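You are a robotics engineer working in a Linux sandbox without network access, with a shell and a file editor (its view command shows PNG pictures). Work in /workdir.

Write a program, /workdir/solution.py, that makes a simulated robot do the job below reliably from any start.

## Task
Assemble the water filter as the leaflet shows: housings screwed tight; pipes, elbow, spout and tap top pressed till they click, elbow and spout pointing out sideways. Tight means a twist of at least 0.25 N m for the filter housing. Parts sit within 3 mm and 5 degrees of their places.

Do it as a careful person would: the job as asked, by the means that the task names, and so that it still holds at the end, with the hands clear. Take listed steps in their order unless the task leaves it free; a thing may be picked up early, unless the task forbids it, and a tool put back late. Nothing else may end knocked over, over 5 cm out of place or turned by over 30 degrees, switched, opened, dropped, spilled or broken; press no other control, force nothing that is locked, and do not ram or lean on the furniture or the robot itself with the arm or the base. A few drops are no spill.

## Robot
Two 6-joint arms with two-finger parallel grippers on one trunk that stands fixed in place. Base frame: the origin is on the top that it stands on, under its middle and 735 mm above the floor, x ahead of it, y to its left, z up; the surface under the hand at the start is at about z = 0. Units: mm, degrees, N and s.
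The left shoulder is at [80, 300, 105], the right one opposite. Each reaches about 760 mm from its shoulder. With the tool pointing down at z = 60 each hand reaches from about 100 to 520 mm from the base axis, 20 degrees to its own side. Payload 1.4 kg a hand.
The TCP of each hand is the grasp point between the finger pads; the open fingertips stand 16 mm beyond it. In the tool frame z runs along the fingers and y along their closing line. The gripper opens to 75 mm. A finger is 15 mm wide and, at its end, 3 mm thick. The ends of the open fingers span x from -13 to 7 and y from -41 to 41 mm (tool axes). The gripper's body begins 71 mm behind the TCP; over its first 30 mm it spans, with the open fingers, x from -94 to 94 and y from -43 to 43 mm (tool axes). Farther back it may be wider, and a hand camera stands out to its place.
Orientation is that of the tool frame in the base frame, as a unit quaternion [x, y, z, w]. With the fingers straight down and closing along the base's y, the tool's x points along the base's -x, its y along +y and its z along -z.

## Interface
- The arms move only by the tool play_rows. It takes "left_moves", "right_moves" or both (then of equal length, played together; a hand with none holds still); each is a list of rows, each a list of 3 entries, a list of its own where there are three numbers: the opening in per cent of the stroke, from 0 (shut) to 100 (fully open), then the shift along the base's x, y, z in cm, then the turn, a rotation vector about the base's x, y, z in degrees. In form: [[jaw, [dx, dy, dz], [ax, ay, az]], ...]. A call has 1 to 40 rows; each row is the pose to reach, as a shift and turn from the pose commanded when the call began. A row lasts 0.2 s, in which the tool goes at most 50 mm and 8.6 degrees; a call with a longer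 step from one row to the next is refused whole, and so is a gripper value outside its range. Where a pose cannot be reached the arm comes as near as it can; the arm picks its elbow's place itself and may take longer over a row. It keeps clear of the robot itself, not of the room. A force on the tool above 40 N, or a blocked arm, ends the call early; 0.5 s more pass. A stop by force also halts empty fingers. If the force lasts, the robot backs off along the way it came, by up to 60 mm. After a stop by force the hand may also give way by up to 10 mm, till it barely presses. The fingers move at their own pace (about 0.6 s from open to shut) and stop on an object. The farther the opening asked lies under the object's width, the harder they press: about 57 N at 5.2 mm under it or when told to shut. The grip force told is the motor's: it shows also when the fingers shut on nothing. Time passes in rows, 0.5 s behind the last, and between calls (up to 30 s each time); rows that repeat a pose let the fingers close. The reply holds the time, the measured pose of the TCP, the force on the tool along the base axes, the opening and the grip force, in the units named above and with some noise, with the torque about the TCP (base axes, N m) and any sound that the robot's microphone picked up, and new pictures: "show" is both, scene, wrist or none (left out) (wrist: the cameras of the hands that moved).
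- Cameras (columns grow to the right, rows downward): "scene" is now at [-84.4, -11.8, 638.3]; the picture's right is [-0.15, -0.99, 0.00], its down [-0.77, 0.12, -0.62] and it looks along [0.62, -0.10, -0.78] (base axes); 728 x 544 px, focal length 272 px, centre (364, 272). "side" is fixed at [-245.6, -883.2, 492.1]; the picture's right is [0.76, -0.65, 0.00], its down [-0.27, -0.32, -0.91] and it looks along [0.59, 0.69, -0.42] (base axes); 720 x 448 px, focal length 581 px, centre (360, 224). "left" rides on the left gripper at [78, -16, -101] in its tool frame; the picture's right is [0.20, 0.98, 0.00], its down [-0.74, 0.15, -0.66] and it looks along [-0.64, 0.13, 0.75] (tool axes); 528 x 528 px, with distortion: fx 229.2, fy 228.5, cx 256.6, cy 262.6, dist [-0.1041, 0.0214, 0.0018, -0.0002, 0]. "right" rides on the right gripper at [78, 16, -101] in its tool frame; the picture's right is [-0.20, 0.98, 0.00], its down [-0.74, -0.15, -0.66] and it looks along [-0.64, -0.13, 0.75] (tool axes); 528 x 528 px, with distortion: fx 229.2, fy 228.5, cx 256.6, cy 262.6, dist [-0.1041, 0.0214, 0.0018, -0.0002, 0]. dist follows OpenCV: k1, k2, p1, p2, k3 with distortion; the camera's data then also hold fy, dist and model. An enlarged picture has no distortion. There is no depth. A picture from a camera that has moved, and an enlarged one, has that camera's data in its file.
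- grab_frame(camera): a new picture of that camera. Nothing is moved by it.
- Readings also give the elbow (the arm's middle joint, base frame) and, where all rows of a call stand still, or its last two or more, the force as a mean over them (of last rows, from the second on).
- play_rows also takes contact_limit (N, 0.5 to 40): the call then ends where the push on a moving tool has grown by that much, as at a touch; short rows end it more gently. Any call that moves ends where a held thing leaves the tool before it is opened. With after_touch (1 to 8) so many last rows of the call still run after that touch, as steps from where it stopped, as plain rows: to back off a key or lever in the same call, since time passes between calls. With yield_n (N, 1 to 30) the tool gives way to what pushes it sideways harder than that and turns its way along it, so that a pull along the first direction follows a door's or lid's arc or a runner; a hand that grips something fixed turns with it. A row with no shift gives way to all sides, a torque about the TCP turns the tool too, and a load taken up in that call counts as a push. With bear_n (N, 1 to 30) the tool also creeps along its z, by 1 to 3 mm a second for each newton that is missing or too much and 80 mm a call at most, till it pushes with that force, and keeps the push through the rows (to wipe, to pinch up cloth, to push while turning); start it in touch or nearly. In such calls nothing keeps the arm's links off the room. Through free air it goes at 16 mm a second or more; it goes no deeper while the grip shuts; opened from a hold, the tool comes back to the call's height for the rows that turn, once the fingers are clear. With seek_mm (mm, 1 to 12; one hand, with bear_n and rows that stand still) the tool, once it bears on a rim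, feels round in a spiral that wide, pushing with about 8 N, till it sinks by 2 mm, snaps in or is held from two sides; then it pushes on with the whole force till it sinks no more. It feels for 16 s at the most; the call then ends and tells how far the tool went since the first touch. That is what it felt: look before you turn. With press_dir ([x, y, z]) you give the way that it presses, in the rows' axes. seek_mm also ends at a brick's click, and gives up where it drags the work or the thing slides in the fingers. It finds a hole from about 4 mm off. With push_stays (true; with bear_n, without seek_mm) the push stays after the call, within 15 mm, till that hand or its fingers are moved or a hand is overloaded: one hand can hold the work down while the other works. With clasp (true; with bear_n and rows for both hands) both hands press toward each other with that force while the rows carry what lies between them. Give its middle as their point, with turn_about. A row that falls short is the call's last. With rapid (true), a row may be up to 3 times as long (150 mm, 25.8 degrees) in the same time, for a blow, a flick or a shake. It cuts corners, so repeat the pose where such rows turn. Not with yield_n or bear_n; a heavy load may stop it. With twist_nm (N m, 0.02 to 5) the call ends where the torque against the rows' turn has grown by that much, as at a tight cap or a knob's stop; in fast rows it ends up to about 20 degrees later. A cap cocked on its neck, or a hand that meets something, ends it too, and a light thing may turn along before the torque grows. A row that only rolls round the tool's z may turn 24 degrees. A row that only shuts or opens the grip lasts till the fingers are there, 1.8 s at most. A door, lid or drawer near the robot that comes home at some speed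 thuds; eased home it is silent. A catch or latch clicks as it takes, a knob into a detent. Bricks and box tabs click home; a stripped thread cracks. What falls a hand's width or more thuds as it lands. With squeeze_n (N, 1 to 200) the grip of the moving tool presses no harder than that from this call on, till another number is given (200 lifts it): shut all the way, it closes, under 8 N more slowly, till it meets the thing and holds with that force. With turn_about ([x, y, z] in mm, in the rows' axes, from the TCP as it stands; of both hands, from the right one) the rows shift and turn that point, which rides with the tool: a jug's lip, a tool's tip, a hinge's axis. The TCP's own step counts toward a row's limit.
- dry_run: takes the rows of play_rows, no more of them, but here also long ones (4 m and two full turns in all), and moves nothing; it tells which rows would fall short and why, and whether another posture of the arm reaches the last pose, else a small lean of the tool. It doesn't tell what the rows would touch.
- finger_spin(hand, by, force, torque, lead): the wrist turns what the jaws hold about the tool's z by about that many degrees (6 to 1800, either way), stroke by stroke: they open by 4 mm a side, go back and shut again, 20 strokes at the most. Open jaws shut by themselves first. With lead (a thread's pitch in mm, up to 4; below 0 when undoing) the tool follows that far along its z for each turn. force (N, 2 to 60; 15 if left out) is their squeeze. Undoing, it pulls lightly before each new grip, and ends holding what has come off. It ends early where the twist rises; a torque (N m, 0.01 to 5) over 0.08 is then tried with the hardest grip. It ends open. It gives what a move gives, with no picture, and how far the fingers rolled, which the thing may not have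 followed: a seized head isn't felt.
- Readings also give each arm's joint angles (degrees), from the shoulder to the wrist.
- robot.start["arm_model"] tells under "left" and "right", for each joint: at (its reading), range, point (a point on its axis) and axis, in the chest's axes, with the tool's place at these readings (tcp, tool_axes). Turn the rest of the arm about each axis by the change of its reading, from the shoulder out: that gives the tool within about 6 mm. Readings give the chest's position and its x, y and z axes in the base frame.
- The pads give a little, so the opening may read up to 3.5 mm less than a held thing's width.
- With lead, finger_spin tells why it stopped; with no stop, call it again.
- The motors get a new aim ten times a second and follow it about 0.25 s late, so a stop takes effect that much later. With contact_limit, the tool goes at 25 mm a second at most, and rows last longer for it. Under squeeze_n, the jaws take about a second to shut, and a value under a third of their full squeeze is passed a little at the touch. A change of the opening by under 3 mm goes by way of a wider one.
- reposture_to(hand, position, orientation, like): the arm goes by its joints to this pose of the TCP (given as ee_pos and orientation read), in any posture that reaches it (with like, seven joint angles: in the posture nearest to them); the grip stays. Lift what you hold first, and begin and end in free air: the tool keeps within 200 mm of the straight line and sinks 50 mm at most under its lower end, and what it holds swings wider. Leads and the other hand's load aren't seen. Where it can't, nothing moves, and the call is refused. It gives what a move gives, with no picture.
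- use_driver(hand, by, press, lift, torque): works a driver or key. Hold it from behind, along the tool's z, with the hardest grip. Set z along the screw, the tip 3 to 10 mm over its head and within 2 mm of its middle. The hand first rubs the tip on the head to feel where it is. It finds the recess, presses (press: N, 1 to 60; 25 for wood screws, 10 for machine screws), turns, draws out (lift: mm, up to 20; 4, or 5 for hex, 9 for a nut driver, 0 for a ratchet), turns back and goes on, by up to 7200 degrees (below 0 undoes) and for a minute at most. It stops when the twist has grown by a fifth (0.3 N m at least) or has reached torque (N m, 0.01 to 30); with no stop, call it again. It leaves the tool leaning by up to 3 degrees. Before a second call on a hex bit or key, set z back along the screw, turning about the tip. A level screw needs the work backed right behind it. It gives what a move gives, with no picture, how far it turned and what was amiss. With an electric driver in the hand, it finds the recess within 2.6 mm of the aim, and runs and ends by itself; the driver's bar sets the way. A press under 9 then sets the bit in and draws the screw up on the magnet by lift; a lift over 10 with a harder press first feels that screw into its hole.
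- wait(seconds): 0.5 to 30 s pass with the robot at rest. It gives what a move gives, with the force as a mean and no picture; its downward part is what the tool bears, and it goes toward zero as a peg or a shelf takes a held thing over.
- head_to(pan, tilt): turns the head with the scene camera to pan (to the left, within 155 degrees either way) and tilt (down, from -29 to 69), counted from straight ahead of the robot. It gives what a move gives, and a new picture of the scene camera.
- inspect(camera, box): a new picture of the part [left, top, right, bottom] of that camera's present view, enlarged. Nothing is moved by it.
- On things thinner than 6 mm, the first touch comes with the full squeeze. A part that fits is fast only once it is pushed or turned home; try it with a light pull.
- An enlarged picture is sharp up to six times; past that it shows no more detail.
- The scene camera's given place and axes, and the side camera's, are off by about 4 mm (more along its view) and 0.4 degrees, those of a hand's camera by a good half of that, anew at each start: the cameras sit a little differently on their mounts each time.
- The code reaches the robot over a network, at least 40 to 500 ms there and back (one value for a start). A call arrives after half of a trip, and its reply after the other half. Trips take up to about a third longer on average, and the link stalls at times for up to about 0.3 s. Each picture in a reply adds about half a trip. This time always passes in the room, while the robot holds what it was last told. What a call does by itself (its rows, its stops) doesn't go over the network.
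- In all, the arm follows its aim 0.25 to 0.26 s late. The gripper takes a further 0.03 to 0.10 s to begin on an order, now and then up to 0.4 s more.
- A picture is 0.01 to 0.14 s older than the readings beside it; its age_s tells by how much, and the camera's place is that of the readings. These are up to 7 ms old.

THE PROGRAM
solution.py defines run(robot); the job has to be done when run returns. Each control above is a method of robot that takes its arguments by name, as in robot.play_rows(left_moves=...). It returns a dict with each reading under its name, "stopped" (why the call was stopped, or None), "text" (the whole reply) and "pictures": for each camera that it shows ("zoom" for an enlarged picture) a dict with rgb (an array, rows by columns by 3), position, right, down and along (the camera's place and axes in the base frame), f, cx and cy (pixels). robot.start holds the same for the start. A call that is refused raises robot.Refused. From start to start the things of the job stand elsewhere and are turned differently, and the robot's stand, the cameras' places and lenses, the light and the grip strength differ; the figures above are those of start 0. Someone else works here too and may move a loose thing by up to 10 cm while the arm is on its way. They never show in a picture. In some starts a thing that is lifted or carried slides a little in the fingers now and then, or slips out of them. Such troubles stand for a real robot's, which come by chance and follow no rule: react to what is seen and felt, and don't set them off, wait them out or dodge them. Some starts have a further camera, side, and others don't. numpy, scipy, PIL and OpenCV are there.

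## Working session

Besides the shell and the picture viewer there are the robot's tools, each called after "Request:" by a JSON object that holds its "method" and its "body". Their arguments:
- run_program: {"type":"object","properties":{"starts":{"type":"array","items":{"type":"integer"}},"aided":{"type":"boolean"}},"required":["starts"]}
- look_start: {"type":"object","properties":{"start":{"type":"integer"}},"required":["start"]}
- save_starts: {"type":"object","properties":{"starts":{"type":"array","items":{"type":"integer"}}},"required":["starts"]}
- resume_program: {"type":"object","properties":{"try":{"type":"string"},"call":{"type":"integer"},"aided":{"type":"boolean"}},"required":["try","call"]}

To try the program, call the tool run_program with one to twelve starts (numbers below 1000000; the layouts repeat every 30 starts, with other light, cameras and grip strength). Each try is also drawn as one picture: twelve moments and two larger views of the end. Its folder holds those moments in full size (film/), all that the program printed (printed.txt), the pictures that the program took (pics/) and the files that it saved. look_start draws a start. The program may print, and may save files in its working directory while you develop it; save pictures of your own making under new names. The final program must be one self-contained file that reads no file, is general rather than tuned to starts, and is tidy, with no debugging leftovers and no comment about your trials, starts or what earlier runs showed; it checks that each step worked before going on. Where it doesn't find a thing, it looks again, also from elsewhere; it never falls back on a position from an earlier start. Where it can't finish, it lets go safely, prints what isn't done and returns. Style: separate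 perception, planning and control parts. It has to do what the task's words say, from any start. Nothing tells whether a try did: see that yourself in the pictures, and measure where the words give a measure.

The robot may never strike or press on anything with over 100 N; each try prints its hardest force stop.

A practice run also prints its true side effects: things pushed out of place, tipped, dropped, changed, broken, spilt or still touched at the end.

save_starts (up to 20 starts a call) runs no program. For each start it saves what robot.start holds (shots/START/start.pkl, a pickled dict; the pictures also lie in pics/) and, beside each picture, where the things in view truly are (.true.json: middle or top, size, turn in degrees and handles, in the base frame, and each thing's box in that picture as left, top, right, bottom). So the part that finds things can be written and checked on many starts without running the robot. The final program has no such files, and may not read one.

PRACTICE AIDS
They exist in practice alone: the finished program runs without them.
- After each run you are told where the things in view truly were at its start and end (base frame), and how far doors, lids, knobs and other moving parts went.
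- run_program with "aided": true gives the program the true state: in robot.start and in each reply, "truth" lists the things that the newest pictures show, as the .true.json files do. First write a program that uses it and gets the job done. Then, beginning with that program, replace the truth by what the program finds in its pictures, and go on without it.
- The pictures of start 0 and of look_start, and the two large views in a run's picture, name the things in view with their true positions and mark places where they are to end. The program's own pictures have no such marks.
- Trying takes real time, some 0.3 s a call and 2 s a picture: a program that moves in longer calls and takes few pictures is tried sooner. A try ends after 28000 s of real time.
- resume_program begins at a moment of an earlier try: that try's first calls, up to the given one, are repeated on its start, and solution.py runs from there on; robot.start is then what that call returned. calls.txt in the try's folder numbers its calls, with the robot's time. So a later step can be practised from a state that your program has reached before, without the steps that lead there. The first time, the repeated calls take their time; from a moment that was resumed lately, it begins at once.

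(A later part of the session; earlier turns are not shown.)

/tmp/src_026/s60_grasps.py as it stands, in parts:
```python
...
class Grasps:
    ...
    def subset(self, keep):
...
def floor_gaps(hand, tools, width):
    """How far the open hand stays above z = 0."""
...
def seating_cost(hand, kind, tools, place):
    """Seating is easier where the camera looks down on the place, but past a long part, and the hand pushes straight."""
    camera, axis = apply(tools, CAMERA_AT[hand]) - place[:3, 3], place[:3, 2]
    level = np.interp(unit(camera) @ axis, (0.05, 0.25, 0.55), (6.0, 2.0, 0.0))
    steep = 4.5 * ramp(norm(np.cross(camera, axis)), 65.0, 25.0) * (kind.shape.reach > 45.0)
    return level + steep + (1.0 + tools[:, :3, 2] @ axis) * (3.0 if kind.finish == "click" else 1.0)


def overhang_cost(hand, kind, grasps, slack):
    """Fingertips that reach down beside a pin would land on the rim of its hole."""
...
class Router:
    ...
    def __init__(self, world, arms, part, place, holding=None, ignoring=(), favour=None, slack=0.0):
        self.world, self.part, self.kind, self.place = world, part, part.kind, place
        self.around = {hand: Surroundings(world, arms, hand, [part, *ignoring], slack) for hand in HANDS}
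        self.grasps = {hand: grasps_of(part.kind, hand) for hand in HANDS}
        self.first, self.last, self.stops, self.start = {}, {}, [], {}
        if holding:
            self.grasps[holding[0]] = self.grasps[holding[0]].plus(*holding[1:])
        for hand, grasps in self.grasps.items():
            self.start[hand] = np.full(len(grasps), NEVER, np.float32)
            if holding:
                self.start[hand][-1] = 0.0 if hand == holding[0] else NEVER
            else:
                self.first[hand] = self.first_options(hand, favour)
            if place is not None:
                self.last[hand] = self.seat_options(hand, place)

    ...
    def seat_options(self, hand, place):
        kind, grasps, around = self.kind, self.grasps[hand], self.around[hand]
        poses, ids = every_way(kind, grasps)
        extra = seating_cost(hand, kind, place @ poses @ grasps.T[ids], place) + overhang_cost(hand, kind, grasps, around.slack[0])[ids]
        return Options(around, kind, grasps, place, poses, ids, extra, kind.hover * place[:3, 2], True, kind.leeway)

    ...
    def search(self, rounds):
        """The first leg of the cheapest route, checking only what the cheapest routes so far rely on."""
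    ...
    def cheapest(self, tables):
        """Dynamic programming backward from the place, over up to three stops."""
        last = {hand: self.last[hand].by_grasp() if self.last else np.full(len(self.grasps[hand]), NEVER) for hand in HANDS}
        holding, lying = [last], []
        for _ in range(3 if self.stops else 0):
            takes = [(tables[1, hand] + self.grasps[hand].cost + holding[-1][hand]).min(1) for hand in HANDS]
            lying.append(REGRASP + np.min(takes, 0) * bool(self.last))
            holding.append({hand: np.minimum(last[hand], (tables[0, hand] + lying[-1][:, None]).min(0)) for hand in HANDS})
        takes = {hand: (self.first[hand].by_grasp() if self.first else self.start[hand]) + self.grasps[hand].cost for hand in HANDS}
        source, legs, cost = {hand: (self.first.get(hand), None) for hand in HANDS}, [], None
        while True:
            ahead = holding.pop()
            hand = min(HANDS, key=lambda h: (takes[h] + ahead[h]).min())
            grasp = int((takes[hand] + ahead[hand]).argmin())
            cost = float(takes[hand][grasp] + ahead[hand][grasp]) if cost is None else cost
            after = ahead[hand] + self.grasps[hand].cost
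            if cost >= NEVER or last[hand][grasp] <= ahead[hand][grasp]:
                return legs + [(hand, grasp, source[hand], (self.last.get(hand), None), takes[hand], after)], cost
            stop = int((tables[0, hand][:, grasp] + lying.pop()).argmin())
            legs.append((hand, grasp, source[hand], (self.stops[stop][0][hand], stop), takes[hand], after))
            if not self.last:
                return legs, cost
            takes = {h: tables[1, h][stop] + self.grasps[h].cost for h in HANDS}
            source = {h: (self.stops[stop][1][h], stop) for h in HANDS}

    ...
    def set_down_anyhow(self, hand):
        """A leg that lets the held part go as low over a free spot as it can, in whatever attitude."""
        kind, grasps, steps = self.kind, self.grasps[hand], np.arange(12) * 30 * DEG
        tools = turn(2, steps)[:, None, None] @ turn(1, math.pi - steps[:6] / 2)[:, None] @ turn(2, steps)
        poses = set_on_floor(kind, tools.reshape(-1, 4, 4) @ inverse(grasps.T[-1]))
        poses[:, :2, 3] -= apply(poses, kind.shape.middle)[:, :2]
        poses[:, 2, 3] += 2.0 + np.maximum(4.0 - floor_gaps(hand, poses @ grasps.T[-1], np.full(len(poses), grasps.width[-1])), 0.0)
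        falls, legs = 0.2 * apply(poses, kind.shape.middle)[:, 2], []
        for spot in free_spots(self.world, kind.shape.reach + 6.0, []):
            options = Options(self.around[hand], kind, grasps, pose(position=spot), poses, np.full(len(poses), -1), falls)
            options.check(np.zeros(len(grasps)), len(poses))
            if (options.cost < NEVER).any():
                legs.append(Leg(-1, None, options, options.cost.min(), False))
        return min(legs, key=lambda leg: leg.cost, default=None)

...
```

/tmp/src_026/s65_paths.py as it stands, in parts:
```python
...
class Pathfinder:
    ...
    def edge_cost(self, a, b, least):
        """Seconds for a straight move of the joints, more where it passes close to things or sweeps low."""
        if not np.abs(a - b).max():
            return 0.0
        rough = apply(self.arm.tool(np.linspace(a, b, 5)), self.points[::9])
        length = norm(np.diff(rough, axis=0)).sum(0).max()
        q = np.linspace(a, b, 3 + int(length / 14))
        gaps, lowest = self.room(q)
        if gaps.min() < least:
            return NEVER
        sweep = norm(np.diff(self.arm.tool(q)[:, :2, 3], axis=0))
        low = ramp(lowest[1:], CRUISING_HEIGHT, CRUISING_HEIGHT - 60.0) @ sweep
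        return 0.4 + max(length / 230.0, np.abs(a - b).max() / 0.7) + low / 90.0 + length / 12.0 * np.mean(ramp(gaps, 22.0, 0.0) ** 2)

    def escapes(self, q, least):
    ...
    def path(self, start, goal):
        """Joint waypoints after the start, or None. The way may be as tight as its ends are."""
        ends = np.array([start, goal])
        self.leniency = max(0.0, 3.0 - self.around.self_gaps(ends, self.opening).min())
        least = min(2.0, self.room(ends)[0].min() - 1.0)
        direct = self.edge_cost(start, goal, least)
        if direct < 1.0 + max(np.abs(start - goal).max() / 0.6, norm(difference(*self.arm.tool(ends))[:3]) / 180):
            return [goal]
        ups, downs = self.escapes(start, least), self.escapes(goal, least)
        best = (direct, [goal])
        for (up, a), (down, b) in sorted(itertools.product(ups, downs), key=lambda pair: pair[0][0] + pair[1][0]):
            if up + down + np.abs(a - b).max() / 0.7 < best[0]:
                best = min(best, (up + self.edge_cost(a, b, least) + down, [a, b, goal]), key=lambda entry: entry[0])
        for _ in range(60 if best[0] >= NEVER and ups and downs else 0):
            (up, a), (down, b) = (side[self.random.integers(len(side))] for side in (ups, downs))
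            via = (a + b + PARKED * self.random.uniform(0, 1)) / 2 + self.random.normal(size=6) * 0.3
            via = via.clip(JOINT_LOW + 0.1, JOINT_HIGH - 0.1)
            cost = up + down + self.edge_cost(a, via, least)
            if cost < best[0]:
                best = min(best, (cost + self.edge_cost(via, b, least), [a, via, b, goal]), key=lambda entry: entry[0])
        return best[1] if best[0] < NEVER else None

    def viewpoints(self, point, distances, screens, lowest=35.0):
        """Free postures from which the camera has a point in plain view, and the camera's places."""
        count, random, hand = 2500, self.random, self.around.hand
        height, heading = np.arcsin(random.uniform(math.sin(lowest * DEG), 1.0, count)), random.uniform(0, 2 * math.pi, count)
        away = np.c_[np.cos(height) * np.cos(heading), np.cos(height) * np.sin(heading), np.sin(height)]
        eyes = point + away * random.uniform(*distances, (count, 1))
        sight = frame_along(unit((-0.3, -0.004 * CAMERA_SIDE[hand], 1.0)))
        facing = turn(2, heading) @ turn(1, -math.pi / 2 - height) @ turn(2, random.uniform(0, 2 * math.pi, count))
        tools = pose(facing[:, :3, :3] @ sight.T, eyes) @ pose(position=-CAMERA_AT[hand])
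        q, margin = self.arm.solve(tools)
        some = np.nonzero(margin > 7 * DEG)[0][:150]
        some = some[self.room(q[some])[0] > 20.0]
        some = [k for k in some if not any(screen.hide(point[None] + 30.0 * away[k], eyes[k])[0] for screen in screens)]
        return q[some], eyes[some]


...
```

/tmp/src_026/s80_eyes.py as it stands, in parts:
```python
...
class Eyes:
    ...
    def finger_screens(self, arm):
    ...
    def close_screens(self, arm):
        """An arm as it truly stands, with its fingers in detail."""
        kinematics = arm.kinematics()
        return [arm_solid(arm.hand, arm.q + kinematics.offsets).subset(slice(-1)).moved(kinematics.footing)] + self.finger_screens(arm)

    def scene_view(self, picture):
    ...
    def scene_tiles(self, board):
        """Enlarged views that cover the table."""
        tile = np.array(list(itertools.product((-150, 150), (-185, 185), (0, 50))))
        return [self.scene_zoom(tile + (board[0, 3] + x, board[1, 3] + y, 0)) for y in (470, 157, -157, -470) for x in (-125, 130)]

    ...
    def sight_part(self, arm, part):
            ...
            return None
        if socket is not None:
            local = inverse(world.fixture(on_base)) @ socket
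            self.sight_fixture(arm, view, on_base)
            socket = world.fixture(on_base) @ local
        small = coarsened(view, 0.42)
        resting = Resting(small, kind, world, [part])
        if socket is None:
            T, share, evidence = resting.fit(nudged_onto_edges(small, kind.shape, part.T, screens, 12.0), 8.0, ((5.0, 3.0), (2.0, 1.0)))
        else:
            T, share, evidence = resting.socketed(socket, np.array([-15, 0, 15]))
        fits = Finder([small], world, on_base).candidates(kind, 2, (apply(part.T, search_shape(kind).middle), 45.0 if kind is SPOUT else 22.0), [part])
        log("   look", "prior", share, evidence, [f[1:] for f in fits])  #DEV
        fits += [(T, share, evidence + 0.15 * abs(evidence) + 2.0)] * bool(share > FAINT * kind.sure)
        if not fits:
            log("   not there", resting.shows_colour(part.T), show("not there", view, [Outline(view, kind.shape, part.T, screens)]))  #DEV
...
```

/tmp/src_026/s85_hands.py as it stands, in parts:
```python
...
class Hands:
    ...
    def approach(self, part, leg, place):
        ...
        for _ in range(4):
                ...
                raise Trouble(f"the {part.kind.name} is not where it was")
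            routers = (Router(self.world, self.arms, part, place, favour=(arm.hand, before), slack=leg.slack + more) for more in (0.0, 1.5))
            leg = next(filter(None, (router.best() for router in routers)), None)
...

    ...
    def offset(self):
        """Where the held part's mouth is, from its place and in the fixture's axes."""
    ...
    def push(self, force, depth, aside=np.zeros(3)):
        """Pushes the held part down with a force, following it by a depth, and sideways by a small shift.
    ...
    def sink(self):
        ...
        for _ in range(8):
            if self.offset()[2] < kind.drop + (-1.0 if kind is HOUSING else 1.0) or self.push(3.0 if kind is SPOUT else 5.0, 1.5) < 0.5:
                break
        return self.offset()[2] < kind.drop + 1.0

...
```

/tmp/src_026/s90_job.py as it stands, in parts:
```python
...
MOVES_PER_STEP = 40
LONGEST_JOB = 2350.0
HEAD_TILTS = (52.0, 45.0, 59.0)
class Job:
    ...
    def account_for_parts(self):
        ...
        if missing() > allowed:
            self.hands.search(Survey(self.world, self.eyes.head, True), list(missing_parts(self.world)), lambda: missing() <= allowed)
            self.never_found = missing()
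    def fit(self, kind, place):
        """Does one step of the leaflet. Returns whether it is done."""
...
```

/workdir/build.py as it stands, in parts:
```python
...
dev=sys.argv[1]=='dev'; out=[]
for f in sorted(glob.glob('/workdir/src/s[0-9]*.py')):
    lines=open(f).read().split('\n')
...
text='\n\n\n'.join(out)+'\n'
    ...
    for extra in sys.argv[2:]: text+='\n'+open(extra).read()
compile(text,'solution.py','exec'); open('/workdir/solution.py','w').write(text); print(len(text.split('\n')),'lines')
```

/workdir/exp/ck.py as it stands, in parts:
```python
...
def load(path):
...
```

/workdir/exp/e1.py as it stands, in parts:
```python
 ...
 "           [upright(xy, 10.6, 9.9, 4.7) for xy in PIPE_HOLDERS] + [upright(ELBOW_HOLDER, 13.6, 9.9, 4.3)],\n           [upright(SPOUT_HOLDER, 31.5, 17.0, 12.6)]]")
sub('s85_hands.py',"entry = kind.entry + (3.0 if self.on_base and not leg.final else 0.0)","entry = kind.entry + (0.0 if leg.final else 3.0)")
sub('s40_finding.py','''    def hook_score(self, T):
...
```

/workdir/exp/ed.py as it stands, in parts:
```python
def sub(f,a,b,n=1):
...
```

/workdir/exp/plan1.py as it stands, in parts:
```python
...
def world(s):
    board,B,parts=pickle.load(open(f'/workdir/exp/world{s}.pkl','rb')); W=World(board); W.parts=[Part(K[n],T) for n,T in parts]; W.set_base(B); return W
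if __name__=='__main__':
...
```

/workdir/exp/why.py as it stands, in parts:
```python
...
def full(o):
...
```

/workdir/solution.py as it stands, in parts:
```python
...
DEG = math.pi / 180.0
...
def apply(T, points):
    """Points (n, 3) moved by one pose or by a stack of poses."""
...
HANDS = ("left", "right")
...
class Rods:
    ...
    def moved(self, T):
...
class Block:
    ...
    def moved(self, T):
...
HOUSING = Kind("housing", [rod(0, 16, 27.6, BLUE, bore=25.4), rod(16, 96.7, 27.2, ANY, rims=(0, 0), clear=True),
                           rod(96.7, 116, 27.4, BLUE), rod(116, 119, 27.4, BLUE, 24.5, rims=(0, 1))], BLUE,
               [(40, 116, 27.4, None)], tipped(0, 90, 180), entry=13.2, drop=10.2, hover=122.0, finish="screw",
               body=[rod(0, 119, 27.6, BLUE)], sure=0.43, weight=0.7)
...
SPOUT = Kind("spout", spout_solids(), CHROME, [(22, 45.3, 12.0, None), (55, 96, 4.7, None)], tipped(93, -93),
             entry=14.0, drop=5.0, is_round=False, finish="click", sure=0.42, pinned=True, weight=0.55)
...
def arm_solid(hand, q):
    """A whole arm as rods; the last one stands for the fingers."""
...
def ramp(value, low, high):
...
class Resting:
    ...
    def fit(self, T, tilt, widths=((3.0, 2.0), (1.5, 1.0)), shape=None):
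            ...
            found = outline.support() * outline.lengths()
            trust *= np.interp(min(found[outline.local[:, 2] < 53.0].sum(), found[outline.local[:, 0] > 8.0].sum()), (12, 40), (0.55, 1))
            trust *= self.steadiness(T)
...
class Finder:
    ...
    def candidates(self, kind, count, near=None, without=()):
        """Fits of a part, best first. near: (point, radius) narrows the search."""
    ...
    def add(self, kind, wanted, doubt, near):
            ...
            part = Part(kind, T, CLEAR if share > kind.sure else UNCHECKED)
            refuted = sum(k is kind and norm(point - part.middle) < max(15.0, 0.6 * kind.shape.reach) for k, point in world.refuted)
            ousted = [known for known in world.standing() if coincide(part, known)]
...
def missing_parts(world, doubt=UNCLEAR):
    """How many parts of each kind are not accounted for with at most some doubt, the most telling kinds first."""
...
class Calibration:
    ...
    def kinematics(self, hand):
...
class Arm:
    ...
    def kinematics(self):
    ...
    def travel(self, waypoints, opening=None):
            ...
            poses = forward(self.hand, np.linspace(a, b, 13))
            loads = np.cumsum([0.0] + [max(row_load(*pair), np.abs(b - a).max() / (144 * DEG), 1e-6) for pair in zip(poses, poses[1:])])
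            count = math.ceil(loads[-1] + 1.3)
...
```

View /workdir/v/m.png

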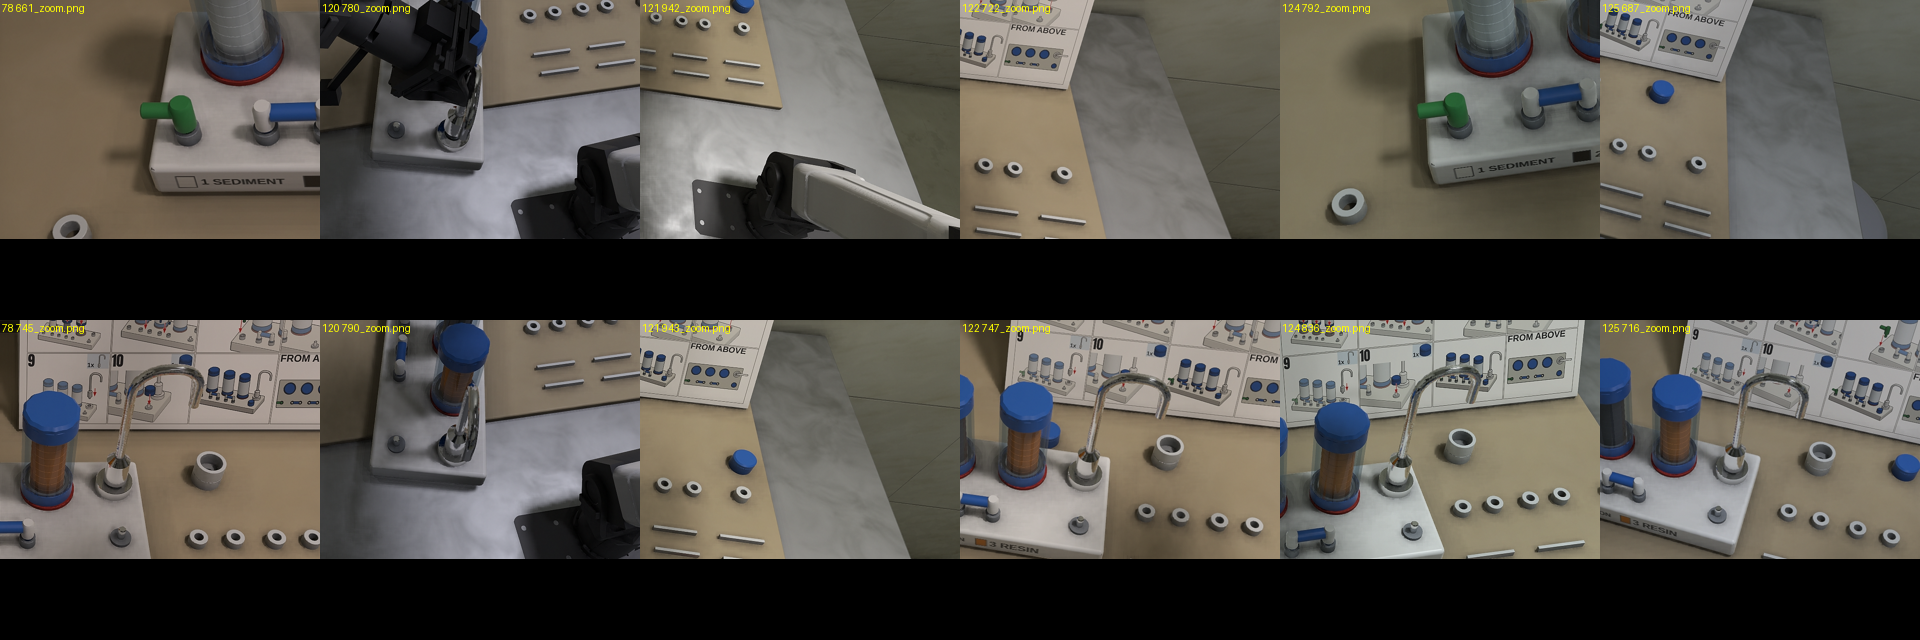

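```bash
cd /workdir; cat > /tmp/e5.py <<'EOF'
import sys,glob; sys.path.insert(0,'/workdir/exp')
def brk(a,b,col):
    hit=0
    for f in glob.glob('/workdir/src/s[0-9]*.py'):
        L=open(f).read().split('\n'); n=0
        for i,l in enumerate(L):
            if len(l)>130 and a+' '+b in l and not l.rstrip().endswith('#DEV'):
                k=l.index(a+' '+b)+len(a); L[i]=l[:k]+'\n'+' '*(l.index(col)+len(col))+l[k+1:]; n+=1
        if n: open(f,'w').write('\n'.join(L))
        hit+=n
    print(hit,end=' ')
brk('> 8.0].sum()),','(12, 40)','np.interp(')
brk('kind.shape.reach)','for k, point','refuted = sum(')
brk('self.grasps[hand].cost','for hand in HANDS}','takes = {')
brk('(144 * DEG), 1e-6)','for pair in zip','[0.0] + [')
brk('board[1, 3] + y, 0))','for y in (470','return [')
brk('screens, 12.0), 8.0,','((5.0, 3.0)','resting.fit(')
brk('candidates(kind, 2,','(apply(part.T, search','candidates(')
brk('slack=leg.slack + more)','for more in','routers = (')
brk('list(missing_parts(self.world)),','lambda: missing()','self.hands.search(')
from ed import *
sub('s60_grasps.py','''        extra = seating_cost(hand, kind, place @ poses @ grasps.T[ids], place) + overhang_cost(hand, kind, grasps, around.slack[0])[ids]
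''','''        extra = (seating_cost(hand, kind, place @ poses @ grasps.T[ids], place)
                 + overhang_cost(hand, kind, grasps, around.slack[0])[ids])
''')
sub('s60_grasps.py','''np.maximum(4.0 - floor_gaps(hand, poses @ grasps.T[-1], np.full(len(poses), grasps.width[-1])), 0.0)''','''np.maximum(4.0 - floor_gaps(hand, poses @ grasps.T[-1],
                                                            np.full(len(poses), grasps.width[-1])), 0.0)''')
sub('s65_paths.py','''        return 0.4 + max(length / 230.0, np.abs(a - b).max() / 0.7) + low / 90.0 + length / 12.0 * np.mean(ramp(gaps, 22.0, 0.0) ** 2)
''','''        return (0.4 + max(length / 230.0, np.abs(a - b).max() / 0.7) + low / 90.0
                + length / 12.0 * np.mean(ramp(gaps, 22.0, 0.0) ** 2))
''')
sub('s80_eyes.py','''        return [arm_solid(arm.hand, arm.q + kinematics.offsets).subset(slice(-1)).moved(kinematics.footing)] + self.finger_screens(arm)
''','''        return ([arm_solid(arm.hand, arm.q + kinematics.offsets).subset(slice(-1)).moved(kinematics.footing)]
                + self.finger_screens(arm))
''')
sub('s85_hands.py','''            if self.offset()[2] < kind.drop + (-1.0 if kind is HOUSING else 1.0) or self.push(3.0 if kind is SPOUT else 5.0, 1.5) < 0.5:
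''','''            if (self.offset()[2] < kind.drop + (-1.0 if kind is HOUSING else 1.0)
                    or self.push(3.0 if kind is SPOUT else 5.0, 1.5) < 0.5):
''')
sub('s90_job.py','LONGEST_JOB = 2350.0','LONGEST_JOB = 4500.0')
EOF
python3 /tmp/e5.py; python3 build.py final; python3 - <<'EOF'
import ast,glob,os,json
a=open('/tmp/solution_026.py').read().replace('LONGEST_JOB = 2350.0','LONGEST_JOB = 4500.0'); b=open('/workdir/solution.py').read()
print('same program but for the limit:',ast.dump(ast.parse(a))==ast.dump(ast.parse(b)), 'longest line',max(map(len,b.split('\n'))))
from PIL import Image, ImageDraw
S=[78,120,121,122,124,125]; W=Image.new('RGB',(6*320,560))
for i,s in enumerate(S):
    im=Image.open(f'runs/026_start{s}/film.png').convert('RGB')
    e=Image.open(sorted(glob.glob(f'runs/026_start{s}/film/*'))[-1]).convert('RGB').crop((210,90,430,300)).resize((320,305),Image.LANCZOS)
    ImageDraw.Draw(e).text((2,2),str(s),fill='yellow'); W.paste(e,(320*i,0))
fs=sorted(glob.glob('runs/026_start121/pics/*zoom.png'),key=lambda f:int(os.path.basename(f).split('_')[0]))
head=[f for f in fs if (p:=json.load(open(f[:-4]+'.json'))['position'])[2]>600 and p[0]<0]
print([os.path.basename(f)[:-9] for f in fs[-34:]])
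k=[int(os.path.basename(f).split('_')[0]) for f in head]
lone=[f for f,n in zip(head,k) if n-1 not in k and n+1 not in k][-3:]
for i,f in enumerate(lone+fs[-3:]):
    im=Image.open(f).convert('RGB'); im.thumbnail((320,250)); ImageDraw.Draw(im).text((2,2),'121 '+os.path.basename(f),fill='yellow'); W.paste(im,(320*i,308))
W.save('v/m.png')
for s in S:
    c=open(f'runs/026_start{s}/calls.txt').read(); print(s,'head_to',c.count('head_to'),'lines',c.count('\n'))
EOF
head -22 solution.py; python3 -c "import solution; print(solution.run)"
```

```text
1 1 1 1 1 1 1 1 1 3654 lines
same program but for the limit: True longest line 142
['856', '857', '858', '859', '860', '862', '864', '870', '873', '875', '882', '888', '890', '892', '902', '908', '910', '912', '914', '926', '928', '930', '936', '937', '938', '939', '940', '941', '942', '943', '945', '950', '953', '955']
78 head_to 2 lines 708
120 head_to 2 lines 756
121 head_to 2 lines 905
122 head_to 2 lines 717
124 head_to 2 lines 797
125 head_to 2 lines 691
import collections
import contextlib
import copy
import functools
import itertools
import math
import re

import cv2
import numpy as np
from scipy.spatial import ConvexHull
from scipy.spatial.transform import Rotation

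# ======================================================================================
# GEOMETRY: poses are 4 x 4 matrices in millimetres; most helpers take stacks of them.
# ======================================================================================

DEG = math.pi / 180.0
EX, EY, EZ = np.eye(3)


def unit(v):
<function run at 0x7f3171fab6a0>
```

View /workdir/v/m.png

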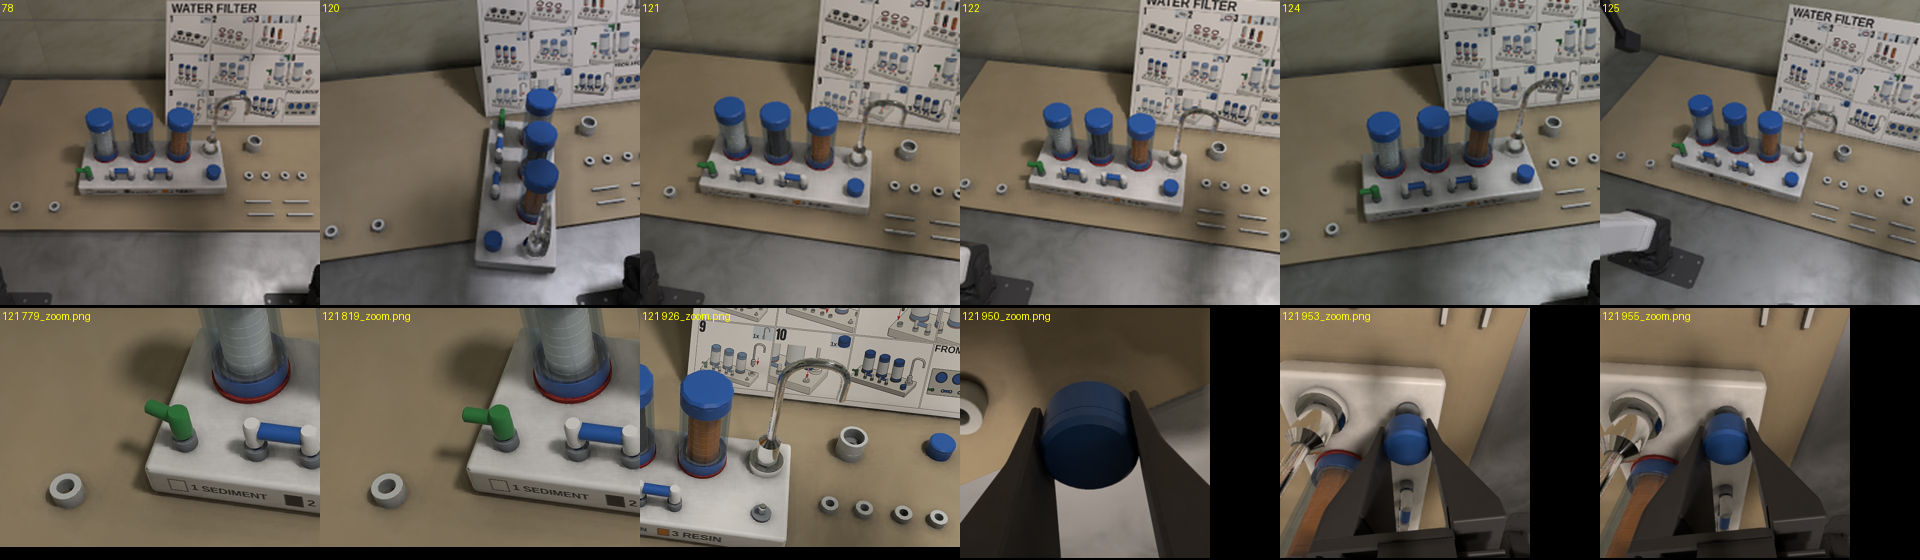

